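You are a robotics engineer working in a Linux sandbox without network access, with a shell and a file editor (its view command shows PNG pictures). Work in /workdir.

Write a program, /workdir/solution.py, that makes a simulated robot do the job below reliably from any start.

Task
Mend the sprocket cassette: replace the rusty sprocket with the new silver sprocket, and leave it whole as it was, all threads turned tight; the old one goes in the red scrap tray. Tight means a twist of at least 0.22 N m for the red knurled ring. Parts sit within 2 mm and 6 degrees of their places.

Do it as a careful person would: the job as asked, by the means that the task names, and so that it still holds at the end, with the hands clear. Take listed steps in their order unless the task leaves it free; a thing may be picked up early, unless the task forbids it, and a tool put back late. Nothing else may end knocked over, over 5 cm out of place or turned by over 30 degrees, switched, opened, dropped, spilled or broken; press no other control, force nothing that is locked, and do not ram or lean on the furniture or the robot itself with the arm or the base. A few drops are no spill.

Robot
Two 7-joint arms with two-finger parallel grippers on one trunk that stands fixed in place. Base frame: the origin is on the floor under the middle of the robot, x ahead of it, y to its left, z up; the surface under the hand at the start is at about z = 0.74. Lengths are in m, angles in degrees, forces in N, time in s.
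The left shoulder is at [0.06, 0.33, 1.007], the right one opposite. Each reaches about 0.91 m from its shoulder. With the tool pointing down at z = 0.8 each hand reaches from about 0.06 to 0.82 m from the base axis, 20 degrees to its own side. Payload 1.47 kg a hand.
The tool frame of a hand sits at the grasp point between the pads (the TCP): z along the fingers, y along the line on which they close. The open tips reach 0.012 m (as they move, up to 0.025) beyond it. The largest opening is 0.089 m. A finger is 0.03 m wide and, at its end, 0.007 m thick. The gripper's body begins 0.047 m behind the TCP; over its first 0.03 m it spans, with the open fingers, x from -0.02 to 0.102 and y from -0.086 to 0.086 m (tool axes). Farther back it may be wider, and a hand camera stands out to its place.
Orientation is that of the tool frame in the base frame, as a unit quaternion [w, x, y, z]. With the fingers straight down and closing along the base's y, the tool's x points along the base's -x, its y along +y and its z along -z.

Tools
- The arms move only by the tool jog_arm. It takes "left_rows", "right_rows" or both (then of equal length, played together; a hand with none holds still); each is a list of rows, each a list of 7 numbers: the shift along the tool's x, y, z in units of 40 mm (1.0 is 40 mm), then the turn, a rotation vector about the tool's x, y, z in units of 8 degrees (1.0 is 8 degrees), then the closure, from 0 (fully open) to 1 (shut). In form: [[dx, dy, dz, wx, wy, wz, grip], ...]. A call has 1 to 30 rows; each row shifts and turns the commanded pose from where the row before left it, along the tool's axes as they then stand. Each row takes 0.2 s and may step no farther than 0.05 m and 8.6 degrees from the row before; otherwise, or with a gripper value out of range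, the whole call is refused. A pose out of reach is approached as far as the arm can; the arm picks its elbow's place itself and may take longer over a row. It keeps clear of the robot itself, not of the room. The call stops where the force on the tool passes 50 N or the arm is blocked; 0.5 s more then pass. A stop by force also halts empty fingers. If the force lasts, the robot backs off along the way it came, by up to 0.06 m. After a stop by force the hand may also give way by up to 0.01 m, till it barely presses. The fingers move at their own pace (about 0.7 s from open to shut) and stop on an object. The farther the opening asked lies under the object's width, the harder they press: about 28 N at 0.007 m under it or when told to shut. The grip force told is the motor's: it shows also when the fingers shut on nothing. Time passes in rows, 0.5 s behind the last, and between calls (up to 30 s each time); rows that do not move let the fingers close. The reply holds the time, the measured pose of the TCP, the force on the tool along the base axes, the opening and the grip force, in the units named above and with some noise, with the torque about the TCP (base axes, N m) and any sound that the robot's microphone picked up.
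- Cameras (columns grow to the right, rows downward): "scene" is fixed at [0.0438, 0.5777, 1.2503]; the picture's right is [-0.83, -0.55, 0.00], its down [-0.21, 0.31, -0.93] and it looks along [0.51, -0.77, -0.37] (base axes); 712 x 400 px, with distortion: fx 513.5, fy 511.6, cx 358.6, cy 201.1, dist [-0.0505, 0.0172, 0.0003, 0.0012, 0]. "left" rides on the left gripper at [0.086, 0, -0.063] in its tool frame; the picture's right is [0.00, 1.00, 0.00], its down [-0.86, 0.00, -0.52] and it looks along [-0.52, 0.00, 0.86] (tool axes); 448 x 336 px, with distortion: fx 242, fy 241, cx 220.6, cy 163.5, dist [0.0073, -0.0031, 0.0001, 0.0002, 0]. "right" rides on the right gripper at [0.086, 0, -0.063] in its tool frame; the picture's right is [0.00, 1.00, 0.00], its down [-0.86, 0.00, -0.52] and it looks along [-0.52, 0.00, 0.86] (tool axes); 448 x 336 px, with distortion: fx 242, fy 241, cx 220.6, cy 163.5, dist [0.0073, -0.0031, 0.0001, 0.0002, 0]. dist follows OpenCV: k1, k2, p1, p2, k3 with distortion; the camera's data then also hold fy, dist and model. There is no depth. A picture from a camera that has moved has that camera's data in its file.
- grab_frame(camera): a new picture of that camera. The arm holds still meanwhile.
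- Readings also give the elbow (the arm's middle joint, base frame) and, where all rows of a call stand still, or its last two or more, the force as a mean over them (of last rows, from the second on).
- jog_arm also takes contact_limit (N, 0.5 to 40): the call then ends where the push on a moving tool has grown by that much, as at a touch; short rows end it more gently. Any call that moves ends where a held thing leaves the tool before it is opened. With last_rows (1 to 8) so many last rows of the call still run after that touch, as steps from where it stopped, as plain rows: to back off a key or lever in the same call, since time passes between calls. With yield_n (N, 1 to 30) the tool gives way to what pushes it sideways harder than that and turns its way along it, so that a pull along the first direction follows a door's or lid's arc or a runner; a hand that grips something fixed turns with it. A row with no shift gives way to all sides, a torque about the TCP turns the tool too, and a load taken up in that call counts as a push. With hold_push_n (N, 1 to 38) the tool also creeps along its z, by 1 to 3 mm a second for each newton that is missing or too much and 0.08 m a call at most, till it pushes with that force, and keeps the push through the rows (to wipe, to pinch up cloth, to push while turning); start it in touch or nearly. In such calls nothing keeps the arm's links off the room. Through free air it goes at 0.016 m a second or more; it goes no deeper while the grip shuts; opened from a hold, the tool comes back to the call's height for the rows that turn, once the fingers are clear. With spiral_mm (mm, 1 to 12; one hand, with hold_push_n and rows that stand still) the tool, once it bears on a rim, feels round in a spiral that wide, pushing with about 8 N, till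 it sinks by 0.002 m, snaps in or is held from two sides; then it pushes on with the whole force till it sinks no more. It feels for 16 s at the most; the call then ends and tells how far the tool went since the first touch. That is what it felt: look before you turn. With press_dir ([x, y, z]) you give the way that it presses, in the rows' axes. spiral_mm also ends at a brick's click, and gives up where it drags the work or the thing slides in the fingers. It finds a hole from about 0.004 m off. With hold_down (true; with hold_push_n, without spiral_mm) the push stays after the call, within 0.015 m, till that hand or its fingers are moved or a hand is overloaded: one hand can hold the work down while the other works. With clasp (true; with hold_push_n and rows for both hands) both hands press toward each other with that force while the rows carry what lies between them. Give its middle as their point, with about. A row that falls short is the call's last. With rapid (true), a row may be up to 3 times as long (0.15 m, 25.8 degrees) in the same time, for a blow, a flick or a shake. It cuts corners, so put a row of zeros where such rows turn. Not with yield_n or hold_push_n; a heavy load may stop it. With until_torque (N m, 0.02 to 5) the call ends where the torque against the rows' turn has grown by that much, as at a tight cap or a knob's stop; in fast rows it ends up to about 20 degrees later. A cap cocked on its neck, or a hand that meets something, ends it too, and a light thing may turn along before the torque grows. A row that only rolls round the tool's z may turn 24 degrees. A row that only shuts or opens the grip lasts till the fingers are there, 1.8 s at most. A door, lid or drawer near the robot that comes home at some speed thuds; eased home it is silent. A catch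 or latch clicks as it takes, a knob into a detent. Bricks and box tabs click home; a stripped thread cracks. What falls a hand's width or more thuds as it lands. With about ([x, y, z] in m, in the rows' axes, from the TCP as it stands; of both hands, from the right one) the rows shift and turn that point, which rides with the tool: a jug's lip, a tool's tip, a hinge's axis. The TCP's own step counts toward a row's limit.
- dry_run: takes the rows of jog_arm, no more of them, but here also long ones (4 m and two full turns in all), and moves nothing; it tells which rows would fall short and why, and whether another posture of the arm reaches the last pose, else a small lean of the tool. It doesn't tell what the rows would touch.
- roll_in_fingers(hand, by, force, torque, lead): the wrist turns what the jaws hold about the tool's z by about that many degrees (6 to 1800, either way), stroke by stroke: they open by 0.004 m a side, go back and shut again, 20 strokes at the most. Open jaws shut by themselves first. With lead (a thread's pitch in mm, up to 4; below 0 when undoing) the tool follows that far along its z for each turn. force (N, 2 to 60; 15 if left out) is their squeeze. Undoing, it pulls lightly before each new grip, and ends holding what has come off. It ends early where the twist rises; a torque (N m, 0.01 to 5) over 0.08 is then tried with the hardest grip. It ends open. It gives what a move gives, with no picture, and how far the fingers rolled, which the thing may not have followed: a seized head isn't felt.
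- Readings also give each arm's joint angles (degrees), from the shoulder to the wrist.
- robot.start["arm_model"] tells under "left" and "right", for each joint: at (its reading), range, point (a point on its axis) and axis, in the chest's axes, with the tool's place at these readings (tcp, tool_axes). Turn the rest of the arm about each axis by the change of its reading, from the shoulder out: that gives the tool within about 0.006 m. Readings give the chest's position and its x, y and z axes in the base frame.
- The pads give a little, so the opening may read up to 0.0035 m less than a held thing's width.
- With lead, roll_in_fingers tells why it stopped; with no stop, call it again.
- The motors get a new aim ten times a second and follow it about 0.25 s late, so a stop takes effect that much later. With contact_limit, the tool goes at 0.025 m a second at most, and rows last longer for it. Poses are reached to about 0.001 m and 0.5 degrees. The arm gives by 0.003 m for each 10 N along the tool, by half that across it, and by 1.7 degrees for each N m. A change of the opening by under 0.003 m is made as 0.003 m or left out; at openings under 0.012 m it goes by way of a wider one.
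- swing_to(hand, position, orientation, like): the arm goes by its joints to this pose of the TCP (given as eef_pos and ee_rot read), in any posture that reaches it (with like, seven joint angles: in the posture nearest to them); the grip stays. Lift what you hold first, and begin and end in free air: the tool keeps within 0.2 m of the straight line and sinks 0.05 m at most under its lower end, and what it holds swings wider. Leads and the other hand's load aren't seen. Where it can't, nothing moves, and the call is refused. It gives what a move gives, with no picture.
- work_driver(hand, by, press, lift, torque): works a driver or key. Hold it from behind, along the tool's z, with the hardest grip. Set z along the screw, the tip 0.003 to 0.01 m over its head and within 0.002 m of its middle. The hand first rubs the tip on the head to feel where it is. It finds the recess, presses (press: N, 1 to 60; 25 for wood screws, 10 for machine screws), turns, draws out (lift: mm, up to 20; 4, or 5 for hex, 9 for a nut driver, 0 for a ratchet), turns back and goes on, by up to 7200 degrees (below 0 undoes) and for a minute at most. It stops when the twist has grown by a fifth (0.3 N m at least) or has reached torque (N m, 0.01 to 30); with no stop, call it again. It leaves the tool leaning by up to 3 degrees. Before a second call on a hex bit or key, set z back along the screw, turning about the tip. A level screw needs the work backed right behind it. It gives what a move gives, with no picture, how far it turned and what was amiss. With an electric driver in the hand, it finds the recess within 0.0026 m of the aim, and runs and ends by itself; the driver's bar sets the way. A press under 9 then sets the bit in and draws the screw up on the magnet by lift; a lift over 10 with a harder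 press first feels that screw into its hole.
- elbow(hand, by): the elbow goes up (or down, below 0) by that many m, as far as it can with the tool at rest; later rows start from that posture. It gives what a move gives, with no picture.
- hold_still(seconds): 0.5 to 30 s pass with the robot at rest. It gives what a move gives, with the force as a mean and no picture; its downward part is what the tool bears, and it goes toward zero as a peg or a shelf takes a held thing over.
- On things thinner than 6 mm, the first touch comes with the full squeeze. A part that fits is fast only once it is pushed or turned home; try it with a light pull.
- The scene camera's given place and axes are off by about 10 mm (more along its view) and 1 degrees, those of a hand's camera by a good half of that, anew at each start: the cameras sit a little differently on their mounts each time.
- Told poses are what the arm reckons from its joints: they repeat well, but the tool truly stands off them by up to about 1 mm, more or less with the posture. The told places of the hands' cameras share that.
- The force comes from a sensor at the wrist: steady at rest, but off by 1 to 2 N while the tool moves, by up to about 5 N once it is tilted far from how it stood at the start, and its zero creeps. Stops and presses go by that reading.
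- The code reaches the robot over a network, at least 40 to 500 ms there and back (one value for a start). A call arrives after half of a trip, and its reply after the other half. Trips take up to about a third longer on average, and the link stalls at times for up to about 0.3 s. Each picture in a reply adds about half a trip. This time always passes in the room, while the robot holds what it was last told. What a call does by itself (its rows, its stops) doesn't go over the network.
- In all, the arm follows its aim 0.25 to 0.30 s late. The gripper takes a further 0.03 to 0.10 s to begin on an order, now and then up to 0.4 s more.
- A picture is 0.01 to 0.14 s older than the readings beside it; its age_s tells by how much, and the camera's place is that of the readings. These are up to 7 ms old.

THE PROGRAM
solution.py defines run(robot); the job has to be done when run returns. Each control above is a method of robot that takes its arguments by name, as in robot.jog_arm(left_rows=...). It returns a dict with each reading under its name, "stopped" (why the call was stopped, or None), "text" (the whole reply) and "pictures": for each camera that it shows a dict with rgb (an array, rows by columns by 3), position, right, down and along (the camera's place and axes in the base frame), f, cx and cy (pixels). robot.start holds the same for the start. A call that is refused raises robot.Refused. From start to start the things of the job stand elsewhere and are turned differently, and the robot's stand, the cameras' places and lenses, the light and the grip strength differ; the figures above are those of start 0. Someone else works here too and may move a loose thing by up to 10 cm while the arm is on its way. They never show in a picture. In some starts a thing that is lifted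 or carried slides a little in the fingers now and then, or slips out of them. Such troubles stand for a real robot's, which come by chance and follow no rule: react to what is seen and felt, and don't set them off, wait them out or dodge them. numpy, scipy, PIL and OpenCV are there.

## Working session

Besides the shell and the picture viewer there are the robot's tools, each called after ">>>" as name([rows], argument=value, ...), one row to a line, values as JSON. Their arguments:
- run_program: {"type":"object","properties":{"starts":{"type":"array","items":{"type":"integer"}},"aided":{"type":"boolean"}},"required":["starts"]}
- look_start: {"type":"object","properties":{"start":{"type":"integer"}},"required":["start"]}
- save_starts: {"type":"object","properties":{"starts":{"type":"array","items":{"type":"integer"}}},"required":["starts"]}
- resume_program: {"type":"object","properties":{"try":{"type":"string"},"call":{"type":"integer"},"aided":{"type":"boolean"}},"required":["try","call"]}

Start 0 reads:
time_s: 0.0
left_eef_pos: [0.37, 0.1285, 1.1178]
left_ee_rot: [0.0, -0.001, 1.0, -0.001]
left_ft_force: [0.0, 0.0, 0.1]
left_torque: [0.0, 0.0, 0.0]
left_finger_gap: 0.0889
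left_finger_force: 0.0
left_joint angles: [40.9, -20.3, -6.2, 112.3, -2.1, 87.8, -144.8]
left_elbow: [0.0239, 0.369, 1.3002]
right_eef_pos: [0.3262, -0.2166, 1.1521]
right_ee_rot: [0.0, 0.0, 1.0, 0.0]
right_ft_force: [0.0, 0.1, 0.0]
right_torque: [-0.02, 0.0, 0.0]
right_finger_gap: 0.0889
right_finger_force: 0.1
right_joint angles: [64.5, -38.7, -24.4, 115.7, -15.2, 100.1, -137.7]
right_elbow: [0.0171, -0.471, 1.2649]
chest position: [-0.0001, 0.0001, 1.0072]
chest axes: [[1.0, 0.0004, 0.0], [-0.0004, 1.0, 0.0], [0.0, 0.0, 1.0]]
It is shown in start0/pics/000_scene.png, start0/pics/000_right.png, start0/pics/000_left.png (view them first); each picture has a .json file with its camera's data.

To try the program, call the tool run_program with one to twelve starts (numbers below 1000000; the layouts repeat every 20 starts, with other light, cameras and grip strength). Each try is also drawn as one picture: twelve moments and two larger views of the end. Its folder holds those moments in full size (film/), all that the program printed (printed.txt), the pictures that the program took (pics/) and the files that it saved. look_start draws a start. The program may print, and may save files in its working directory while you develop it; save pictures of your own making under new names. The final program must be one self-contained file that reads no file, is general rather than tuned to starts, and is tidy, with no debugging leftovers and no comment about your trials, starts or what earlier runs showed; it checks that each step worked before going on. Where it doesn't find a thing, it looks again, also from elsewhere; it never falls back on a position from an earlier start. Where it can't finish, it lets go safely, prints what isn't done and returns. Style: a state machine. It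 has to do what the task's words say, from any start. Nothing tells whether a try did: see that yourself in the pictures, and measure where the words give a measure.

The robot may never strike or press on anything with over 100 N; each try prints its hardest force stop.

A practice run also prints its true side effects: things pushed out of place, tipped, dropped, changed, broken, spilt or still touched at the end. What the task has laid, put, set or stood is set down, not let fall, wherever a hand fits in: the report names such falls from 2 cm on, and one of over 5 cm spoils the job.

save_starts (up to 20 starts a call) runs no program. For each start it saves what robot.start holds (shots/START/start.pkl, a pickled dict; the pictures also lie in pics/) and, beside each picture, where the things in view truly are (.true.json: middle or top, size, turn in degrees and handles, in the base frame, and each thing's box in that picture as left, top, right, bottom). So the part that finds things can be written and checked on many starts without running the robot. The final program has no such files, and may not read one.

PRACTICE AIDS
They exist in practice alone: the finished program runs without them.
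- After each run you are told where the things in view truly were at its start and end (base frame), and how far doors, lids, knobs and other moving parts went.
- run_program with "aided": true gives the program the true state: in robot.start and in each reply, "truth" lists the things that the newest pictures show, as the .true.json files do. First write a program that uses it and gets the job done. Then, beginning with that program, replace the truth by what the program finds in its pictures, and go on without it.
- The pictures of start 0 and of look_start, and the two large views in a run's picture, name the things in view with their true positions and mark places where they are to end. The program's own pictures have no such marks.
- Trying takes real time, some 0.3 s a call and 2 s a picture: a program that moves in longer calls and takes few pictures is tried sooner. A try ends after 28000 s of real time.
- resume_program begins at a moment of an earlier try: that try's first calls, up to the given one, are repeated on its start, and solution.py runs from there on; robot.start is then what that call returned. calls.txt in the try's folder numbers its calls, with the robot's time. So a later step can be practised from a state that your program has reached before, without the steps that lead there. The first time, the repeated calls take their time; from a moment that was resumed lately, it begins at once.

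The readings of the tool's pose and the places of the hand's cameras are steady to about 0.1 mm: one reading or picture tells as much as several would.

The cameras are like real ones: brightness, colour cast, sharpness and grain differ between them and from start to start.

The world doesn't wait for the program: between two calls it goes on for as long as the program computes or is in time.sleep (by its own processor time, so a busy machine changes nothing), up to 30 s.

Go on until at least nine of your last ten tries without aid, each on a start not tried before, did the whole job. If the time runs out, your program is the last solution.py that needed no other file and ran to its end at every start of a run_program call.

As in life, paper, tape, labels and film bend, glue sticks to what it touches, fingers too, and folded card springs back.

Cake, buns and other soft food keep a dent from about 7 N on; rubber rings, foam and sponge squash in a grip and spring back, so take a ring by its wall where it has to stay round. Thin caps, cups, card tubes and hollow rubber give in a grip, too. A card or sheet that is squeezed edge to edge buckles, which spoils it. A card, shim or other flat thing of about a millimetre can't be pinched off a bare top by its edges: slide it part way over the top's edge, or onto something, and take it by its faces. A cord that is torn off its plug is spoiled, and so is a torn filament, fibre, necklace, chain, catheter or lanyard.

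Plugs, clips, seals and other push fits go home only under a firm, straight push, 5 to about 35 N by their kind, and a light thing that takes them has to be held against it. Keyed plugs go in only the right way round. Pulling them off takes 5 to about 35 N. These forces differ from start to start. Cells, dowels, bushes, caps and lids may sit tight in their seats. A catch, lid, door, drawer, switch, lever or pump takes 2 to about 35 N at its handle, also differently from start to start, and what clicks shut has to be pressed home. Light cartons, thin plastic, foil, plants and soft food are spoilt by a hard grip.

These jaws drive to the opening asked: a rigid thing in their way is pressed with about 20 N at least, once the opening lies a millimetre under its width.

```bash
cd /workdir; ls -laR . | head -50; cat start0/pics/*.json; nproc; free -g; python3 -V
```

```text
.:
total 16
drwxr-xr-x  4 agent agent 4096 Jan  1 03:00 .
drwxr-xr-x 22 root  root  4096 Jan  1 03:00 ..
drwxr-xr-x  2 agent agent 4096 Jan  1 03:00 pics
drwxr-xr-x  3 agent agent 4096 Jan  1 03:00 start0

./pics:
total 8
drwxr-xr-x 2 agent agent 4096 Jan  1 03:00 .
drwxr-xr-x 4 agent agent 4096 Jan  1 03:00 ..

./start0:
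total 12
drwxr-xr-x 3 agent agent 4096 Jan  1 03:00 .
drwxr-xr-x 4 agent agent 4096 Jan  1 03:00 ..
drwxr-xr-x 2 agent agent 4096 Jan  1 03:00 pics

./start0/pics:
total 820
drwxr-xr-x 2 agent agent   4096 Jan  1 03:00 .
drwxr-xr-x 3 agent agent   4096 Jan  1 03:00 ..
-rw-r--r-- 1 agent agent    271 Jan  1  1970 000_left.json
-rw-r--r-- 1 agent agent 225000 Jan  1  1970 000_left.png
-rw-r--r-- 1 agent agent    272 Jan  1  1970 000_right.json
-rw-r--r-- 1 agent agent 188126 Jan  1  1970 000_right.png
-rw-r--r-- 1 agent agent    277 Jan  1  1970 000_scene.json
-rw-r--r-- 1 agent agent 403512 Jan  1  1970 000_scene.png
{"position": [0.2842, 0.1282, 1.1805], "right": [-0.0025, 1.0, -0.0], "down": [0.8546, 0.0022, 0.5192], "along": [0.5192, 0.0013, -0.8546], "f": 242.0, "cx": 220.6, "cy": 163.5, "fy": 241.0, "dist": [0.0073, -0.0031, 0.0001, 0.0002, 0], "model": "radial", "age_s": 0.051}{"position": [0.2405, -0.217, 1.2162], "right": [-0.0007, 1.0, 0.001], "down": [0.8551, 0.0001, 0.5185], "along": [0.5185, 0.0011, -0.8551], "f": 242.0, "cx": 220.6, "cy": 163.5, "fy": 241.0, "dist": [0.0073, -0.0031, 0.0001, 0.0002, 0], "model": "radial", "age_s": 0.029}{"position": [0.0438, 0.5777, 1.2503], "right": [-0.8324, -0.5541, 0.0], "down": [-0.2066, 0.3103, -0.9279], "along": [0.5142, -0.7724, -0.3728], "f": 513.5, "cx": 358.6, "cy": 201.1, "fy": 511.6, "dist": [-0.0505, 0.0172, 0.0003, 0.0012, 0], "model": "radial", "age_s": 0.034}2
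               total        used        free      shared  buff/cache   available
Mem:               3           0           3           0           0           3
Swap:              0           0           0
Python 3.13.15
```

View /workdir/start0/pics/000_scene.png

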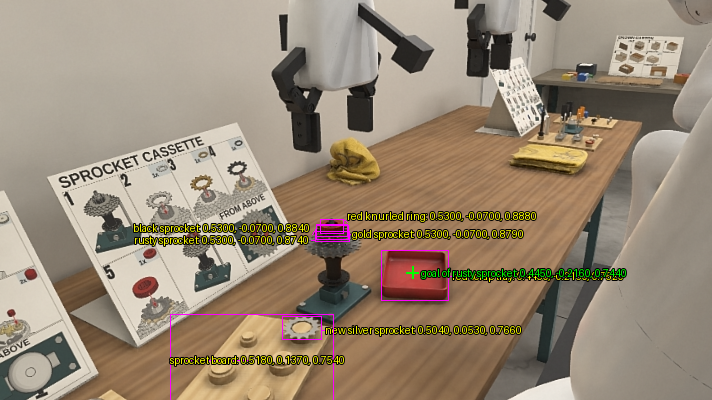

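View /workdir/start0/pics/000_right.png

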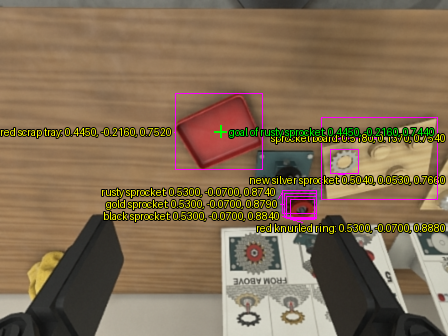

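View /workdir/start0/pics/000_left.png

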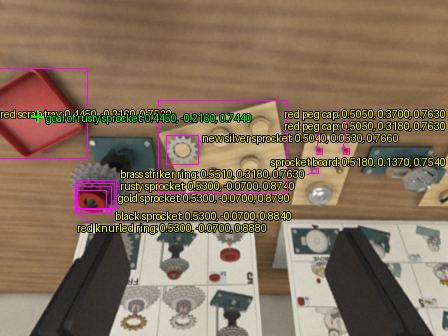

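>>> save_starts(starts=[0,1,2,3,4,5,6,7,8,9,10,11,12,13,14,15,16,17,18,19])

```text
shots/0: start.pkl, pics/000_scene.true.json, pics/000_right.true.json, pics/000_left.true.json
shots/1: start.pkl, pics/000_scene.true.json, pics/000_right.true.json, pics/000_left.true.json
shots/2: start.pkl, pics/000_scene.true.json, pics/000_right.true.json, pics/000_left.true.json
shots/3: start.pkl, pics/000_scene.true.json, pics/000_right.true.json, pics/000_left.true.json
shots/4: start.pkl, pics/000_scene.true.json, pics/000_right.true.json, pics/000_left.true.json
shots/5: start.pkl, pics/000_scene.true.json, pics/000_right.true.json, pics/000_left.true.json
shots/6: start.pkl, pics/000_scene.true.json, pics/000_right.true.json, pics/000_left.true.json
shots/7: start.pkl, pics/000_scene.true.json, pics/000_right.true.json, pics/000_left.true.json
shots/8: start.pkl, pics/000_scene.true.json, pics/000_right.true.json, pics/000_left.true.json
shots/9: start.pkl, pics/000_scene.true.json, pics/000_right.true.json, pics/000_left.true.json
shots/10: start.pkl, pics/000_scene.true.json, pics/000_right.true.json, pics/000_left.true.json
shots/11: start.pkl, pics/000_scene.true.json, pics/000_right.true.json, pics/000_left.true.json
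shots/12: start.pkl, pics/000_scene.true.json, pics/000_right.true.json, pics/000_left.true.json
shots/13: start.pkl, pics/000_scene.true.json, pics/000_right.true.json, pics/000_left.true.json
shots/14: start.pkl, pics/000_scene.true.json, pics/000_right.true.json, pics/000_left.true.json
shots/15: start.pkl, pics/000_scene.true.json, pics/000_right.true.json, pics/000_left.true.json
shots/16: start.pkl, pics/000_scene.true.json, pics/000_right.true.json, pics/000_left.true.json
shots/17: start.pkl, pics/000_scene.true.json, pics/000_right.true.json, pics/000_left.true.json
shots/18: start.pkl, pics/000_scene.true.json, pics/000_right.true.json, pics/000_left.true.json
shots/19: start.pkl, pics/000_scene.true.json, pics/000_right.true.json, pics/000_left.true.json
```

```bash
cd /workdir; ls -R shots/0; cat shots/0/pics/*.true.json | python3 -m json.tool --json-lines 2>/dev/null | head -0; for f in shots/0/pics/*.true.json; do echo $f; cat $f; echo; done; python3 -c "
import pickle
d=pickle.load(open('shots/0/start.pkl','rb'))
for k,v in d.items():
    if k=='pictures':
        for c,p in v.items(): print(c,{a:(b if a!='rgb' else b.shape) for a,b in p.items()})
    else: print(k,':',v)
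"; pip list 2>/dev/null
```

```text
shots/0:
pics
start.pkl

shots/0/pics:
000_left.json
000_left.png
000_left.true.json
000_right.json
000_right.png
000_right.true.json
000_scene.json
000_scene.png
000_scene.true.json
shots/0/pics/000_left.true.json
{"time_s": 0.0, "things": [{"name": "new silver sprocket", "centre": [0.504, 0.053, 0.766], "size": [0.06, 0.059, 0.005], "yaw": -73.0, "tilt": 0, "foot_top_z": [0.764, 0.769], "box": [166, 135, 198, 164]}, {"name": "gold sprocket", "centre": [0.53, -0.07, 0.879], "size": [0.056, 0.055, 0.005], "yaw": -90.0, "tilt": 0, "foot_top_z": [0.877, 0.882], "box": [75, 183, 114, 209]}, {"name": "black sprocket", "centre": [0.53, -0.07, 0.884], "size": [0.052, 0.051, 0.005], "yaw": -90.0, "tilt": 0, "foot_top_z": [0.882, 0.887], "box": [75, 186, 111, 213]}, {"name": "red knurled ring", "centre": [0.53, -0.07, 0.888], "size": [0.04, 0.039, 0.012], "yaw": -90.0, "tilt": 0, "foot_top_z": [0.882, 0.895], "box": [77, 190, 106, 213]}, {"name": "rusty sprocket", "centre": [0.53, -0.07, 0.874], "size": [0.06, 0.059, 0.005], "yaw": -90.0, "tilt": 0, "foot_top_z": [0.872, 0.877], "box": [76, 180, 116, 208]}, {"name": "scrap tray", "top": [0.445, -0.216, 0.744], "size": [0.144, 0.114], "yaw": -64.0}, {"name": "sprocket board", "centre": [0.518, 0.137, 0.754], "size": [0.228, 0.152, 0.028], "yaw": -73.0, "tilt": 0, "foot_top_z": [0.74, 0.768], "box": [158, 100, 287, 193]}, {"name": "red scrap tray", "centre": [0.445, -0.216, 0.752], "size": [0.15, 0.12, 0.025], "yaw": -64.0, "tilt": 0, "foot_top_z": [0.74, 0.765], "box": [-14, 68, 87, 158]}, {"name": "red peg cap", "centre": [0.505, 0.318, 0.763], "size": [0.01, 0.01, 0.007], "yaw": -90.0, "tilt": 0, "foot_top_z": [0.76, 0.767], "box": [316, 148, 322, 154]}, {"name": "brass striker ring", "centre":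 [0.551, 0.318, 0.763], "size": [0.014, 0.013, 0.003], "yaw": -90.0, "tilt": 0, "foot_top_z": [0.762, 0.765], "box": [311, 168, 318, 173]}, {"name": "red peg cap", "centre": [0.505, 0.37, 0.763], "size": [0.01, 0.01, 0.007], "yaw": -90.0, "tilt": 0, "foot_top_z": [0.76, 0.767], "box": [343, 148, 349, 154]}]}
shots/0/pics/000_right.true.json
{"time_s": 0.0, "things": [{"name": "new silver sprocket", "centre": [0.504, 0.053, 0.766], "size": [0.06, 0.059, 0.005], "yaw": -73.0, "tilt": 0, "foot_top_z": [0.764, 0.769], "box": [330, 149, 358, 173]}, {"name": "gold sprocket", "centre": [0.53, -0.07, 0.879], "size": [0.056, 0.055, 0.005], "yaw": -90.0, "tilt": 0, "foot_top_z": [0.877, 0.882], "box": [284, 193, 316, 217]}, {"name": "black sprocket", "centre": [0.53, -0.07, 0.884], "size": [0.052, 0.051, 0.005], "yaw": -90.0, "tilt": 0, "foot_top_z": [0.882, 0.887], "box": [286, 196, 316, 218]}, {"name": "red knurled ring", "centre": [0.53, -0.07, 0.888], "size": [0.04, 0.039, 0.012], "yaw": -90.0, "tilt": 0, "foot_top_z": [0.882, 0.895], "box": [290, 199, 314, 219]}, {"name": "rusty sprocket", "centre": [0.53, -0.07, 0.874], "size": [0.06, 0.059, 0.005], "yaw": -90.0, "tilt": 0, "foot_top_z": [0.872, 0.877], "box": [282, 190, 316, 213]}, {"name": "scrap tray", "top": [0.445, -0.216, 0.744], "size": [0.144, 0.114], "yaw": -64.0}, {"name": "sprocket board", "centre": [0.518, 0.137, 0.754], "size": [0.228, 0.152, 0.028], "yaw": -73.0, "tilt": 0, "foot_top_z": [0.74, 0.768], "box": [321, 117, 437, 199]}, {"name": "red scrap tray", "centre": [0.445, -0.216, 0.752], "size": [0.15, 0.12, 0.025], "yaw": -64.0, "tilt": 0, "foot_top_z": [0.74, 0.765], "box": [175, 93, 262, 169]}, {"name": "red peg cap", "centre": [0.505, 0.318, 0.763], "size": [0.01, 0.01, 0.007], "yaw": -90.0, "tilt": 0,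 "foot_top_z": [0.76, 0.767]}, {"name": "brass striker ring", "centre": [0.551, 0.318, 0.763], "size": [0.014, 0.013, 0.003], "yaw": -90.0, "tilt": 0, "foot_top_z": [0.762, 0.765]}, {"name": "red peg cap", "centre": [0.505, 0.37, 0.763], "size": [0.01, 0.01, 0.007], "yaw": -90.0, "tilt": 0, "foot_top_z": [0.76, 0.767]}]}
shots/0/pics/000_scene.true.json
{"time_s": 0.0, "things": [{"name": "new silver sprocket", "centre": [0.504, 0.053, 0.766], "size": [0.06, 0.059, 0.005], "yaw": -73.0, "tilt": 0, "foot_top_z": [0.764, 0.769], "box": [282, 316, 321, 339]}, {"name": "gold sprocket", "centre": [0.53, -0.07, 0.879], "size": [0.056, 0.055, 0.005], "yaw": -90.0, "tilt": 0, "foot_top_z": [0.877, 0.882], "box": [316, 225, 348, 239]}, {"name": "black sprocket", "centre": [0.53, -0.07, 0.884], "size": [0.052, 0.051, 0.005], "yaw": -90.0, "tilt": 0, "foot_top_z": [0.882, 0.887], "box": [316, 224, 347, 236]}, {"name": "red knurled ring", "centre": [0.53, -0.07, 0.888], "size": [0.04, 0.039, 0.012], "yaw": -90.0, "tilt": 0, "foot_top_z": [0.882, 0.895], "box": [320, 219, 343, 233]}, {"name": "rusty sprocket", "centre": [0.53, -0.07, 0.874], "size": [0.06, 0.059, 0.005], "yaw": -90.0, "tilt": 0, "foot_top_z": [0.872, 0.877], "box": [315, 231, 349, 241]}, {"name": "scrap tray", "top": [0.445, -0.216, 0.744], "size": [0.144, 0.114], "yaw": -64.0}, {"name": "sprocket board", "centre": [0.518, 0.137, 0.754], "size": [0.228, 0.152, 0.028], "yaw": -73.0, "tilt": 0, "foot_top_z": [0.74, 0.768], "box": [170, 314, 333, 408]}, {"name": "red scrap tray", "centre": [0.445, -0.216, 0.752], "size": [0.15, 0.12, 0.025], "yaw": -64.0, "tilt": 0, "foot_top_z": [0.74, 0.765], "box": [381, 250, 448, 300]}, {"name": "red peg cap", "centre": [0.505, 0.318, 0.763], "size": [0.01, 0.01, 0.007], "yaw": -90.0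, "tilt": 0, "foot_top_z": [0.76, 0.767]}, {"name": "brass striker ring", "centre": [0.551, 0.318, 0.763], "size": [0.014, 0.013, 0.003], "yaw": -90.0, "tilt": 0, "foot_top_z": [0.762, 0.765]}, {"name": "red peg cap", "centre": [0.505, 0.37, 0.763], "size": [0.01, 0.01, 0.007], "yaw": -90.0, "tilt": 0, "foot_top_z": [0.76, 0.767]}]}
stopped : None
text : time_s: 0.0
left_eef_pos: [0.37, 0.1285, 1.1178]
left_ee_rot: [0.0, -0.001, 1.0, -0.001]
left_ft_force: [0.0, 0.0, 0.1]
left_torque: [0.0, 0.0, 0.0]
left_finger_gap: 0.0889
left_finger_force: 0.0
left_joint angles: [40.9, -20.3, -6.2, 112.3, -2.1, 87.8, -144.8]
left_elbow: [0.0239, 0.369, 1.3002]
right_eef_pos: [0.3262, -0.2166, 1.1521]
right_ee_rot: [0.0, 0.0, 1.0, 0.0]
right_ft_force: [0.0, 0.1, 0.0]
right_torque: [-0.02, 0.0, 0.0]
right_finger_gap: 0.0889
right_finger_force: 0.1
right_joint angles: [64.5, -38.7, -24.4, 115.7, -15.2, 100.1, -137.7]
right_elbow: [0.0171, -0.471, 1.2649]
chest position: [-0.0001, 0.0001, 1.0072]
chest axes: [[1.0, 0.0004, 0.0], [-0.0004, 1.0, 0.0], [0.0, 0.0, 1.0]]
time_s : 0.0
left_eef_pos : [0.37, 0.1285, 1.1178]
left_ee_rot : [0.0, -0.001, 1.0, -0.001]
left_ft_force : [0.0, 0.0, 0.1]
left_torque : [0.0, 0.0, 0.0]
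left_finger_gap : 0.0889
left_finger_force : 0.0
left_joint angles : [40.9, -20.3, -6.2, 112.3, -2.1, 87.8, -144.8]
left_elbow : [0.0239, 0.369, 1.3002]
right_eef_pos : [0.3262, -0.2166, 1.1521]
right_ee_rot : [0.0, 0.0, 1.0, 0.0]
right_ft_force : [0.0, 0.1, 0.0]
right_torque : [-0.02, 0.0, 0.0]
right_finger_gap : 0.0889
right_finger_force : 0.1
right_joint angles : [64.5, -38.7, -24.4, 115.7, -15.2, 100.1, -137.7]
right_elbow : [0.0171, -0.471, 1.2649]
chest position : [-0.0001, 0.0001, 1.0072]
chest axes : [[1.0, 0.0004, 0.0], [-0.0004, 1.0, 0.0], [0.0, 0.0, 1.0]]
scene {'position': array([0.0438, 0.5777, 1.2503]), 'right': array([-0.8324, -0.5541,  0.    ]), 'down': array([-0.2066,  0.3103, -0.9279]), 'along': array([ 0.5142, -0.7724, -0.3728]), 'f': 513.5, 'cx': 358.6, 'cy': 201.1, 'fy': 511.6, 'dist': array([-0.0505,  0.0172,  0.0003,  0.0012,  0.    ]), 'model': 'radial', 'age_s': 0.034, 'rgb': (400, 712, 3)}
right {'position': array([ 0.2405, -0.217 ,  1.2162]), 'right': array([-7.e-04,  1.e+00,  1.e-03]), 'down': array([8.551e-01, 1.000e-04, 5.185e-01]), 'along': array([ 0.5185,  0.0011, -0.8551]), 'f': 242.0, 'cx': 220.6, 'cy': 163.5, 'fy': 241.0, 'dist': array([ 0.0073, -0.0031,  0.0001,  0.0002,  0.    ]), 'model': 'radial', 'age_s': 0.029, 'rgb': (336, 448, 3)}
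left {'position': array([0.2842, 0.1282, 1.1805]), 'right': array([-0.0025,  1.    , -0.    ]), 'down': array([0.8546, 0.0022, 0.5192]), 'along': array([ 0.5192,  0.0013, -0.8546]), 'f': 242.0, 'cx': 220.6, 'cy': 163.5, 'fy': 241.0, 'dist': array([ 0.0073, -0.0031,  0.0001,  0.0002,  0.    ]), 'model': 'radial', 'age_s': 0.051, 'rgb': (336, 448, 3)}
arm_model : {'left': {'at': [40.86, -20.25, -6.18, 112.31, -2.1, 87.79, -144.78], 'range': [[-175.0, 175.0], [-116.0, 118.0], [-175.0, 175.0], [-3.0, 181.0], [-175.0, 175.0], [-95.0, 178.0], [-175.0, 175.0]], 'point': [[0.06, 0.33, 0.0], [0.06, 0.33, 0.0], [-0.0167, 0.3964, 0.2749], [0.024, 0.3686, 0.293], [0.3079, 0.1723, 0.3574], [0.3079, 0.1723, 0.3574], [0.3701, 0.1284, 0.2605]], 'axis': [[0.0, 0.0, -1.0], [0.6542, 0.7563, 0.0], [0.2618, -0.2265, -0.9382], [0.574, 0.818, -0.0372], [-0.8172, 0.5752, 0.0377], [0.5756, 0.8178, -0.0006], [-0.0003, 0.001, 1.0]], 'slides': [False, False, False, False, False, False, False], 'tcp': [0.3702, 0.1283, 0.1107], 'tool_axes': [[-1.0, -0.0015, -0.0003], [-0.0015, 1.0, -0.001], [0.0003, -0.001, -1.0]]}, 'right': {'at': [64.49, -38.73, -24.38, 115.7, -15.18, 100.08, -137.71], 'range': [[-175.0, 175.0], [-116.0, 118.0], [-175.0, 175.0], [-3.0, 181.0], [-175.0, 175.0], [-95.0, 178.0], [-175.0, 175.0]], 'point': [[0.06, -0.33, 0.0], [0.06, -0.33, 0.0], [-0.0189, -0.4954, 0.2286], [0.0167, -0.4711, 0.2585], [0.2701, -0.268, 0.3921], [0.2701, -0.268, 0.3921], [0.3263, -0.2168, 0.2951]], 'axis': [[0.0, 0.0, 1.0], [-0.9025, 0.4306, 0.0], [-0.2694, -0.5646, 0.7801], [-0.6834, 0.6829, 0.2582], [0.7282, 0.6626, 0.1751], [-0.673, 0.7396, 0.0005], [-0.0003, 0.0005, -1.0]], 'slides': [False, False, False, False, False, False, False], 'tcp': [0.3262, -0.2168, 0.1453], 'tool_axes': [[-1.0, -0.0001, 0.0003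], [-0.0001, 1.0, 0.0005], [-0.0003, 0.0005, -1.0]]}}
```

```bash
cd /workdir; python3 -c "
import pickle, json, cv2, numpy as np
print(cv2.__version__)
for s in range(20):
    T={}
    for c in ['scene','left','right']:
        for t in json.load(open(f'shots/{s}/pics/000_{c}.true.json'))['things']:
            T[t['name']]=t
    d=pickle.load(open(f'shots/{s}/start.pkl','rb'))
    print('---',s, d['left_eef_pos'], d['right_eef_pos'], d['left_ee_rot'], d['right_ee_rot'], d['pictures']['scene']['position'],d['chest position'])
    for n,t in T.items():
        print('   ',n,t.get('centre',t.get('top')),t['size'],t['yaw'],t.get('foot_top_z'))
d=pickle.load(open('shots/0/start.pkl','rb'))
im=d['pictures']['scene']['rgb']
cv2.imwrite('/tmp/a.png',cv2.resize(im[100:400,0:460,::-1],None,fx=3.5,fy=3.5,interpolation=cv2.INTER_CUBIC))
"
```

```text
4.12.0
--- 0 [0.37, 0.1285, 1.1178] [0.3262, -0.2166, 1.1521] [0.0, -0.001, 1.0, -0.001] [0.0, 0.0, 1.0, 0.0] [0.0438 0.5777 1.2503] [-0.0001, 0.0001, 1.0072]
    new silver sprocket [0.504, 0.053, 0.766] [0.06, 0.059, 0.005] -73.0 [0.764, 0.769]
    gold sprocket [0.53, -0.07, 0.879] [0.056, 0.055, 0.005] -90.0 [0.877, 0.882]
    black sprocket [0.53, -0.07, 0.884] [0.052, 0.051, 0.005] -90.0 [0.882, 0.887]
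    red knurled ring [0.53, -0.07, 0.888] [0.04, 0.039, 0.012] -90.0 [0.882, 0.895]
    rusty sprocket [0.53, -0.07, 0.874] [0.06, 0.059, 0.005] -90.0 [0.872, 0.877]
    scrap tray [0.445, -0.216, 0.744] [0.144, 0.114] -64.0 None
    sprocket board [0.518, 0.137, 0.754] [0.228, 0.152, 0.028] -73.0 [0.74, 0.768]
    red scrap tray [0.445, -0.216, 0.752] [0.15, 0.12, 0.025] -64.0 [0.74, 0.765]
    red peg cap [0.505, 0.37, 0.763] [0.01, 0.01, 0.007] -90.0 [0.76, 0.767]
    brass striker ring [0.551, 0.318, 0.763] [0.014, 0.013, 0.003] -90.0 [0.762, 0.765]
--- 1 [0.3237, 0.2204, 1.1797] [0.3847, -0.0735, 1.0902] [0.001, 0.0, 1.0, 0.001] [0.0, 0.0, 1.0, 0.0] [0.1429 0.6969 1.2538] [-0.0001, -0.0001, 1.0069]
    new silver sprocket [0.611, 0.237, 0.766] [0.06, 0.059, 0.005] -91.0 [0.764, 0.769]
    gold sprocket [0.68, 0.08, 0.879] [0.056, 0.055, 0.005] -90.0 [0.877, 0.882]
    black sprocket [0.68, 0.08, 0.884] [0.052, 0.051, 0.005] -90.0 [0.882, 0.887]
    red knurled ring [0.68, 0.08, 0.888] [0.04, 0.039, 0.012] -90.0 [0.882, 0.895]
    rusty sprocket [0.68, 0.08, 0.874] [0.06, 0.059, 0.005] -90.0 [0.872, 0.877]
    scrap tray [0.572, -0.088, 0.744] [0.144, 0.114] -89.0 None
    red scrap tray [0.572, -0.088, 0.752] [0.15, 0.12, 0.025] -89.0 [0.74, 0.765]
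--- 2 [0.3406, 0.1931, 1.1142] [0.376, -0.1114, 1.0875] [0.0, 0.0, 1.0, -0.001] [-0.001, 0.002, 1.0, 0.0] [ 0.264  -0.6174  1.3557] [-0.0, 0.0, 1.0069]
    new silver sprocket [0.543, 0.233, 0.766] [0.06, 0.059, 0.005] -99.0 [0.764, 0.769]
    gold sprocket [0.58, 0.08, 0.879] [0.056, 0.055, 0.005] -90.0 [0.877, 0.882]
    black sprocket [0.58, 0.08, 0.884] [0.052, 0.051, 0.005] -90.0 [0.882, 0.887]
    red knurled ring [0.58, 0.08, 0.888] [0.04, 0.039, 0.012] -90.0 [0.882, 0.895]
    rusty sprocket [0.58, 0.08, 0.874] [0.06, 0.059, 0.005] -90.0 [0.872, 0.877]
    scrap tray [0.56, -0.144, 0.744] [0.144, 0.114] -99.0 None
    red scrap tray [0.56, -0.144, 0.752] [0.15, 0.12, 0.025] -99.0 [0.74, 0.765]
--- 3 [0.3689, 0.1307, 1.1489] [0.3435, -0.1878, 1.1231] [0.0, 0.0, 1.0, -0.001] [0.0, 0.0, 1.0, 0.0] [-0.2313  0.2689  1.4163] [0.0001, -0.0, 1.0068]
    new silver sprocket [0.365, 0.118, 0.766] [0.06, 0.059, 0.005] -98.0 [0.764, 0.769]
    gold sprocket [0.48, -0.02, 0.879] [0.056, 0.055, 0.005] -90.0 [0.877, 0.882]
    black sprocket [0.48, -0.02, 0.884] [0.052, 0.051, 0.005] -90.0 [0.882, 0.887]
    red knurled ring [0.48, -0.02, 0.888] [0.04, 0.039, 0.012] -90.0 [0.882, 0.895]
    rusty sprocket [0.48, -0.02, 0.874] [0.06, 0.059, 0.005] -90.0 [0.872, 0.877]
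    scrap tray [0.437, -0.208, 0.744] [0.144, 0.114] -79.0 None
    red scrap tray [0.437, -0.208, 0.752] [0.15, 0.12, 0.025] -79.0 [0.74, 0.765]
    sprocket board [0.413, 0.188, 0.754] [0.228, 0.152, 0.028] -98.0 [0.74, 0.768]
--- 4 [0.3197, 0.2266, 1.1771] [0.4608, -0.0444, 1.1056] [-0.001, -0.001, 1.0, 0.0] [0.0, -0.001, 1.0, 0.0] [ 0.2393 -0.6379  1.4203] [-0.0, 0.0002, 1.0069]
    new silver sprocket [0.463, 0.231, 0.766] [0.06, 0.059, 0.005] -102.0 [0.764, 0.769]
    gold sprocket [0.48, 0.08, 0.879] [0.056, 0.055, 0.005] -90.0 [0.877, 0.882]
    black sprocket [0.48, 0.08, 0.884] [0.052, 0.051, 0.005] -90.0 [0.882, 0.887]
    red knurled ring [0.48, 0.08, 0.888] [0.04, 0.039, 0.012] -90.0 [0.882, 0.895]
    rusty sprocket [0.48, 0.08, 0.874] [0.06, 0.059, 0.005] -90.0 [0.872, 0.877]
    scrap tray [0.373, -0.001, 0.744] [0.144, 0.114] -56.0 None
    red scrap tray [0.373, -0.001, 0.752] [0.15, 0.12, 0.025] -56.0 [0.74, 0.765]
    cassette leaflet [0.768, -0.008, 0.873] [0.42, 0.193, 0.265] -84.0 [0.74, 1.005]
--- 5 [0.375, 0.1112, 1.1034] [0.332, -0.2082, 1.1285] [0.0, 0.0, 1.0, 0.0] [0.0, 0.0, 1.0, 0.0] [0.2538 0.6189 1.1031] [0.0001, 0.0, 1.0072]
    new silver sprocket [0.499, 0.057, 0.766] [0.06, 0.059, 0.005] -92.0 [0.764, 0.769]
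    gold sprocket [0.53, -0.07, 0.879] [0.056, 0.055, 0.005] -90.0 [0.877, 0.882]
    black sprocket [0.53, -0.07, 0.884] [0.052, 0.051, 0.005] -90.0 [0.882, 0.887]
    red knurled ring [0.53, -0.07, 0.888] [0.04, 0.039, 0.012] -90.0 [0.882, 0.895]
    rusty sprocket [0.53, -0.07, 0.874] [0.06, 0.059, 0.005] -90.0 [0.872, 0.877]
    scrap tray [0.485, -0.285, 0.744] [0.144, 0.114] -122.0 None
    sprocket board [0.54, 0.131, 0.754] [0.228, 0.152, 0.028] -92.0 [0.74, 0.768]
    red peg cap [0.505, 0.37, 0.763] [0.01, 0.01, 0.007] -90.0 [0.76, 0.767]
    red scrap tray [0.485, -0.285, 0.752] [0.15, 0.12, 0.025] -122.0 [0.74, 0.765]
    brass striker ring [0.551, 0.318, 0.763] [0.014, 0.013, 0.003] -90.0 [0.762, 0.765]
--- 6 [0.3761, 0.1078, 1.088] [0.3459, -0.1833, 1.1809] [0.0, 0.0, 1.0, -0.001] [0.0, 0.0, 1.0, 0.0] [ 0.2282 -0.9645  1.6927] [-0.0, 0.0001, 1.0071]
    new silver sprocket [0.472, 0.051, 0.766] [0.06, 0.059, 0.005] -60.0 [0.764, 0.769]
    gold sprocket [0.53, -0.07, 0.879] [0.056, 0.055, 0.005] -90.0 [0.877, 0.882]
    black sprocket [0.53, -0.07, 0.884] [0.052, 0.051, 0.005] -90.0 [0.882, 0.887]
    red knurled ring [0.53, -0.07, 0.888] [0.04, 0.039, 0.012] -90.0 [0.882, 0.895]
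    rusty sprocket [0.53, -0.07, 0.874] [0.06, 0.059, 0.005] -90.0 [0.872, 0.877]
    scrap tray [0.537, -0.231, 0.744] [0.144, 0.114] -100.0 None
    sprocket board [0.466, 0.136, 0.754] [0.228, 0.152, 0.028] -60.0 [0.74, 0.768]
    red peg cap [0.505, 0.37, 0.763] [0.01, 0.01, 0.007] -90.0 [0.76, 0.767]
    brass striker ring [0.551, 0.318, 0.763] [0.014, 0.013, 0.003] -90.0 [0.762, 0.765]
--- 7 [0.3627, 0.1471, 1.0852] [0.3534, -0.1707, 1.1861] [-0.001, 0.0, 1.0, 0.0] [0.0, 0.002, 1.0, 0.0] [ 0.4762 -0.6462  1.4657] [-0.0, 0.0001, 1.0071]
    new silver sprocket [0.579, 0.105, 0.766] [0.06, 0.059, 0.005] -103.0 [0.764, 0.769]
    gold sprocket [0.58, -0.02, 0.879] [0.056, 0.055, 0.005] -90.0 [0.877, 0.882]
    black sprocket [0.58, -0.02, 0.884] [0.052, 0.051, 0.005] -90.0 [0.882, 0.887]
    red knurled ring [0.58, -0.02, 0.888] [0.04, 0.039, 0.012] -90.0 [0.882, 0.895]
    rusty sprocket [0.58, -0.02, 0.874] [0.06, 0.059, 0.005] -90.0 [0.872, 0.877]
    scrap tray [0.538, -0.169, 0.744] [0.144, 0.114] -106.0 None
    sprocket board [0.633, 0.171, 0.754] [0.228, 0.152, 0.028] -103.0 [0.74, 0.768]
    red peg cap [0.555, 0.368, 0.763] [0.01, 0.01, 0.007] -90.0 [0.76, 0.767]
--- 8 [0.3448, 0.1853, 1.1809] [0.3794, -0.097, 1.1616] [0.0, 0.0, 1.0, 0.0] [-0.001, 0.001, 1.0, 0.001] [ 0.2579 -0.6575  1.1269] [-0.0, -0.0001, 1.0069]
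    new silver sprocket [0.55, 0.197, 0.766] [0.06, 0.059, 0.005] -65.0 [0.764, 0.769]
    gold sprocket [0.63, 0.08, 0.879] [0.056, 0.055, 0.005] -90.0 [0.877, 0.882]
    black sprocket [0.63, 0.08, 0.884] [0.052, 0.051, 0.005] -90.0 [0.882, 0.887]
    red knurled ring [0.63, 0.08, 0.888] [0.04, 0.039, 0.012] -90.0 [0.882, 0.895]
    rusty sprocket [0.63, 0.08, 0.874] [0.06, 0.059, 0.005] -90.0 [0.872, 0.877]
    scrap tray [0.513, -0.038, 0.744] [0.144, 0.114] -58.0 None
    red scrap tray [0.513, -0.038, 0.752] [0.15, 0.12, 0.025] -58.0 [0.74, 0.765]
--- 9 [0.3992, 0.2338, 1.0899] [0.3632, -0.1463, 1.0848] [0.0, 0.001, 1.0, 0.001] [0.0, 0.0, 1.0, 0.0] [ 0.4916 -0.5603  1.466 ] [0.0002, -0.0001, 1.0071]
    new silver sprocket [0.571, 0.212, 0.766] [0.06, 0.059, 0.005] -90.0 [0.764, 0.769]
    gold sprocket [0.58, 0.08, 0.879] [0.056, 0.055, 0.005] -90.0 [0.877, 0.882]
    black sprocket [0.58, 0.08, 0.884] [0.052, 0.051, 0.005] -90.0 [0.882, 0.887]
    red knurled ring [0.58, 0.08, 0.888] [0.04, 0.039, 0.012] -90.0 [0.882, 0.895]
    rusty sprocket [0.58, 0.08, 0.874] [0.06, 0.059, 0.005] -90.0 [0.872, 0.877]
    scrap tray [0.553, -0.106, 0.744] [0.144, 0.114] -76.0 None
    red scrap tray [0.553, -0.106, 0.752] [0.15, 0.12, 0.025] -76.0 [0.74, 0.765]
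    sprocket board [0.609, 0.288, 0.754] [0.228, 0.152, 0.028] -90.0 [0.74, 0.768]
    red peg cap [0.555, 0.468, 0.763] [0.01, 0.01, 0.007] -90.0 [0.76, 0.767]
    brass striker ring [0.601, 0.468, 0.763] [0.014, 0.013, 0.003] -90.0 [0.762, 0.765]
--- 10 [0.3743, 0.1161, 1.158] [0.3342, -0.2038, 1.1665] [0.0, -0.001, 1.0, 0.0] [0.0, 0.0, 1.0, 0.0] [ 0.4128 -0.8892  1.7376] [-0.0001, -0.0, 1.007]
    new silver sprocket [0.6, 0.127, 0.766] [0.06, 0.059, 0.005] -100.0 [0.764, 0.769]
    gold sprocket [0.63, -0.02, 0.879] [0.056, 0.055, 0.005] -90.0 [0.877, 0.882]
    black sprocket [0.63, -0.02, 0.884] [0.052, 0.051, 0.005] -90.0 [0.882, 0.887]
    red knurled ring [0.63, -0.02, 0.888] [0.04, 0.039, 0.012] -90.0 [0.882, 0.895]
    rusty sprocket [0.63, -0.02, 0.874] [0.06, 0.059, 0.005] -90.0 [0.872, 0.877]
    scrap tray [0.667, -0.208, 0.744] [0.144, 0.114] -80.0 None
--- 11 [0.3675, 0.1354, 1.1732] [0.3634, -0.1458, 1.1612] [-0.001, -0.002, 1.0, 0.0] [0.0, -0.001, 1.0, 0.0] [ 0.5474 -0.7303  1.3913] [-0.0, -0.0, 1.007]
    new silver sprocket [0.518, 0.093, 0.766] [0.06, 0.059, 0.005] -127.0 [0.764, 0.769]
    gold sprocket [0.68, -0.02, 0.879] [0.056, 0.055, 0.005] -90.0 [0.877, 0.882]
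    black sprocket [0.68, -0.02, 0.884] [0.052, 0.051, 0.005] -90.0 [0.882, 0.887]
    red knurled ring [0.68, -0.02, 0.888] [0.04, 0.039, 0.012] -90.0 [0.882, 0.895]
    rusty sprocket [0.68, -0.02, 0.874] [0.06, 0.059, 0.005] -90.0 [0.872, 0.877]
    scrap tray [0.563, -0.119, 0.744] [0.144, 0.114] -85.0 None
--- 12 [0.3776, 0.102, 1.1839] [0.3566, -0.1614, 1.1433] [0.001, 0.001, 1.0, 0.001] [0.0, -0.001, 1.0, 0.0] [ 0.5971 -0.8618  1.1278] [0.0001, 0.0, 1.007]
    new silver sprocket [0.576, 0.108, 0.766] [0.06, 0.059, 0.005] -75.0 [0.764, 0.769]
    gold sprocket [0.63, -0.02, 0.879] [0.056, 0.055, 0.005] -90.0 [0.877, 0.882]
    black sprocket [0.63, -0.02, 0.884] [0.052, 0.051, 0.005] -90.0 [0.882, 0.887]
    red knurled ring [0.63, -0.02, 0.888] [0.04, 0.039, 0.012] -90.0 [0.882, 0.895]
    rusty sprocket [0.63, -0.02, 0.874] [0.06, 0.059, 0.005] -90.0 [0.872, 0.877]
    scrap tray [0.671, -0.222, 0.744] [0.144, 0.114] -78.0 None
--- 13 [0.382, 0.0863, 1.1292] [0.3597, -0.1545, 1.1396] [0.0, -0.001, 1.0, 0.001] [0.0, 0.0, 1.0, 0.0] [ 0.137  -0.7402  1.3723] [-0.0001, 0.0002, 1.0069]
    new silver sprocket [0.419, 0.074, 0.766] [0.06, 0.059, 0.005] -113.0 [0.764, 0.769]
    gold sprocket [0.58, -0.02, 0.879] [0.056, 0.055, 0.005] -90.0 [0.877, 0.882]
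    black sprocket [0.58, -0.02, 0.884] [0.052, 0.051, 0.005] -90.0 [0.882, 0.887]
    red knurled ring [0.58, -0.02, 0.888] [0.04, 0.039, 0.012] -90.0 [0.882, 0.895]
    rusty sprocket [0.58, -0.02, 0.874] [0.06, 0.059, 0.005] -90.0 [0.872, 0.877]
    scrap tray [0.562, -0.241, 0.744] [0.144, 0.114] -119.0 None
    sprocket board [0.484, 0.128, 0.754] [0.228, 0.152, 0.028] -113.0 [0.74, 0.768]
--- 14 [0.3449, 0.1859, 1.1042] [0.3508, -0.1739, 1.1762] [0.0, 0.0, 1.0, 0.0] [0.0, 0.0, 1.0, 0.001] [ 0.288  -0.6973  1.3829] [-0.0002, 0.0, 1.0071]
    new silver sprocket [0.403, 0.174, 0.766] [0.06, 0.059, 0.005] -97.0 [0.764, 0.769]
    gold sprocket [0.48, 0.03, 0.879] [0.056, 0.055, 0.005] -90.0 [0.877, 0.882]
    black sprocket [0.48, 0.03, 0.884] [0.052, 0.051, 0.005] -90.0 [0.882, 0.887]
    red knurled ring [0.48, 0.03, 0.888] [0.04, 0.039, 0.012] -90.0 [0.882, 0.895]
    rusty sprocket [0.48, 0.03, 0.874] [0.06, 0.059, 0.005] -90.0 [0.872, 0.877]
    scrap tray [0.489, -0.172, 0.744] [0.144, 0.114] -97.0 None
    sprocket board [0.45, 0.245, 0.754] [0.228, 0.152, 0.028] -97.0 [0.74, 0.768]
    red peg cap [0.455, 0.418, 0.763] [0.01, 0.01, 0.007] -90.0 [0.76, 0.767]
    brass striker ring [0.501, 0.418, 0.763] [0.014, 0.013, 0.003] -90.0 [0.762, 0.765]
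--- 15 [0.3603, 0.1532, 1.1473] [0.3645, -0.1437, 1.1662] [0.0, 0.0, 1.0, 0.0] [0.0, -0.001, 1.0, -0.001] [ 0.0308 -0.605   1.2824] [-0.0001, -0.0001, 1.0067]
    new silver sprocket [0.528, 0.18, 0.766] [0.06, 0.059, 0.005] -100.0 [0.764, 0.769]
    gold sprocket [0.58, 0.03, 0.879] [0.056, 0.055, 0.005] -90.0 [0.877, 0.882]
    black sprocket [0.58, 0.03, 0.884] [0.052, 0.051, 0.005] -90.0 [0.882, 0.887]
    red knurled ring [0.58, 0.03, 0.888] [0.04, 0.039, 0.012] -90.0 [0.882, 0.895]
    rusty sprocket [0.58, 0.03, 0.874] [0.06, 0.059, 0.005] -90.0 [0.872, 0.877]
    scrap tray [0.484, -0.158, 0.744] [0.144, 0.114] -66.0 None
    red scrap tray [0.484, -0.158, 0.752] [0.15, 0.12, 0.025] -66.0 [0.74, 0.765]
--- 16 [0.3331, 0.2059, 1.1773] [0.3818, -0.0864, 1.1696] [0.001, 0.0, 1.0, 0.0] [0.0, 0.0, 1.0, 0.0] [ 0.404  -0.7286  1.2629] [-0.0001, 0.0, 1.0069]
    new silver sprocket [0.63, 0.215, 0.766] [0.06, 0.059, 0.005] -78.0 [0.764, 0.769]
    gold sprocket [0.68, 0.08, 0.879] [0.056, 0.055, 0.005] -90.0 [0.877, 0.882]
    black sprocket [0.68, 0.08, 0.884] [0.052, 0.051, 0.005] -90.0 [0.882, 0.887]
    red knurled ring [0.68, 0.08, 0.888] [0.04, 0.039, 0.012] -90.0 [0.882, 0.895]
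    rusty sprocket [0.68, 0.08, 0.874] [0.06, 0.059, 0.005] -90.0 [0.872, 0.877]
    scrap tray [0.692, -0.122, 0.744] [0.144, 0.114] -95.0 None
--- 17 [0.3899, 0.2483, 1.1092] [0.385, -0.0752, 1.1434] [0.0, 0.0, 1.0, 0.0] [0.0, 0.0, 1.0, 0.0] [0.2506 0.7848 1.0944] [0.0001, -0.0, 1.007]
    new silver sprocket [0.396, 0.207, 0.766] [0.06, 0.059, 0.005] -78.0 [0.764, 0.769]
    gold sprocket [0.48, 0.08, 0.879] [0.056, 0.055, 0.005] -90.0 [0.877, 0.882]
    black sprocket [0.48, 0.08, 0.884] [0.052, 0.051, 0.005] -90.0 [0.882, 0.887]
    red knurled ring [0.48, 0.08, 0.888] [0.04, 0.039, 0.012] -90.0 [0.882, 0.895]
    rusty sprocket [0.48, 0.08, 0.874] [0.06, 0.059, 0.005] -90.0 [0.872, 0.877]
    scrap tray [0.485, -0.144, 0.744] [0.144, 0.114] -86.0 None
    sprocket board [0.418, 0.289, 0.754] [0.228, 0.152, 0.028] -78.0 [0.74, 0.768]
    red peg cap [0.455, 0.52, 0.763] [0.01, 0.01, 0.007] -90.0 [0.76, 0.767]
    red scrap tray [0.485, -0.144, 0.752] [0.15, 0.12, 0.025] -86.0 [0.74, 0.765]
    brass striker ring [0.501, 0.468, 0.763] [0.014, 0.013, 0.003] -90.0 [0.762, 0.765]
--- 18 [0.4147, 0.206, 1.1619] [0.3647, -0.1433, 1.1643] [-0.001, -0.001, 1.0, 0.001] [0.002, -0.002, 1.0, 0.0] [0.151  1.007  1.3812] [0.0, 0.0, 1.0071]
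    new silver sprocket [0.569, 0.181, 0.766] [0.06, 0.059, 0.005] -71.0 [0.764, 0.769]
    gold sprocket [0.63, 0.08, 0.879] [0.056, 0.055, 0.005] -90.0 [0.877, 0.882]
    black sprocket [0.63, 0.08, 0.884] [0.052, 0.051, 0.005] -90.0 [0.882, 0.887]
    red knurled ring [0.63, 0.08, 0.888] [0.04, 0.039, 0.012] -90.0 [0.882, 0.895]
    rusty sprocket [0.63, 0.08, 0.874] [0.06, 0.059, 0.005] -90.0 [0.872, 0.877]
    scrap tray [0.666, -0.111, 0.744] [0.144, 0.114] -73.0 None
    sprocket board [0.58, 0.266, 0.754] [0.228, 0.152, 0.028] -71.0 [0.74, 0.768]
--- 19 [0.3723, 0.1199, 1.0968] [0.3526, -0.1709, 1.1449] [0.0, 0.0, 1.0, 0.0] [0.0, 0.0, 1.0, 0.001] [ 0.027  -0.7602  1.0893] [0.0, 0.0001, 1.007]
    new silver sprocket [0.439, 0.056, 0.766] [0.06, 0.059, 0.005] -82.0 [0.764, 0.769]
    gold sprocket [0.53, -0.07, 0.879] [0.056, 0.055, 0.005] -90.0 [0.877, 0.882]
    black sprocket [0.53, -0.07, 0.884] [0.052, 0.051, 0.005] -90.0 [0.882, 0.887]
    red knurled ring [0.53, -0.07, 0.888] [0.04, 0.039, 0.012] -90.0 [0.882, 0.895]
    rusty sprocket [0.53, -0.07, 0.874] [0.06, 0.059, 0.005] -90.0 [0.872, 0.877]
    scrap tray [0.546, -0.23, 0.744] [0.144, 0.114] -84.0 None
    sprocket board [0.467, 0.136, 0.754] [0.228, 0.152, 0.028] -82.0 [0.74, 0.768]
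    red peg cap [0.505, 0.37, 0.763] [0.01, 0.01, 0.007] -90.0 [0.76, 0.767]
    brass striker ring [0.551, 0.318, 0.763] [0.014, 0.013, 0.003] -90.0 [0.762, 0.765]
    red scrap tray [0.546, -0.23, 0.752] [0.15, 0.12, 0.025] -84.0 [0.74, 0.765]
```

View /tmp/a.png

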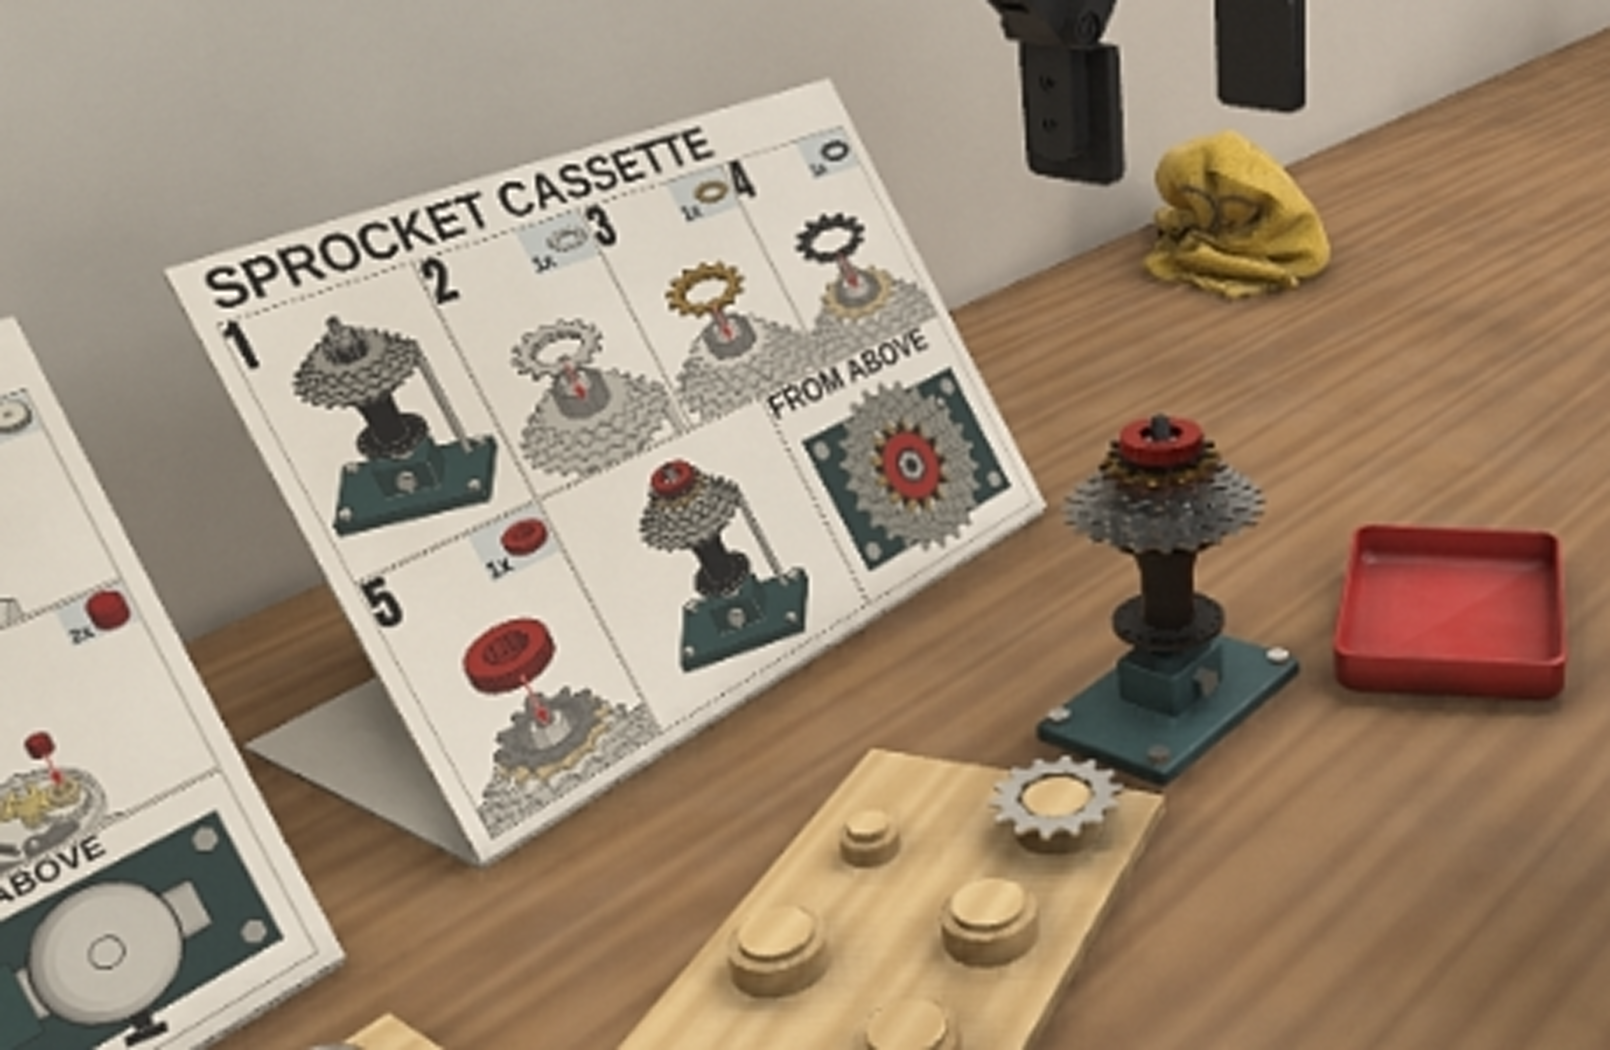

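```bash
cd /workdir; python3 -c "
import pickle, json, cv2, numpy as np
for cam in ['left','right']:
    ims=[]
    for s in range(20):
        d=pickle.load(open(f'shots/{s}/start.pkl','rb'))
        im=d['pictures'][cam]['rgb'][:,:,::-1].copy()
        cv2.putText(im,str(s),(5,25),0,0.9,(255,255,0),2)
        ims.append(im)
    cv2.imwrite(f'/tmp/m_{cam}.png',np.vstack([np.hstack(ims[i:i+4]) for i in range(0,20,4)]))
ims=[]
for s in range(20):
    d=pickle.load(open(f'shots/{s}/start.pkl','rb'))
    im=cv2.resize(d['pictures']['scene']['rgb'][:,:,::-1].copy(),(498,280),interpolation=cv2.INTER_AREA)
    cv2.putText(im,str(s),(5,25),0,0.9,(255,255,0),2)
    ims.append(im)
cv2.imwrite(f'/tmp/m_scene.png',np.vstack([np.hstack(ims[i:i+4]) for i in range(0,20,4)]))
"
```

```text
(no output)
```

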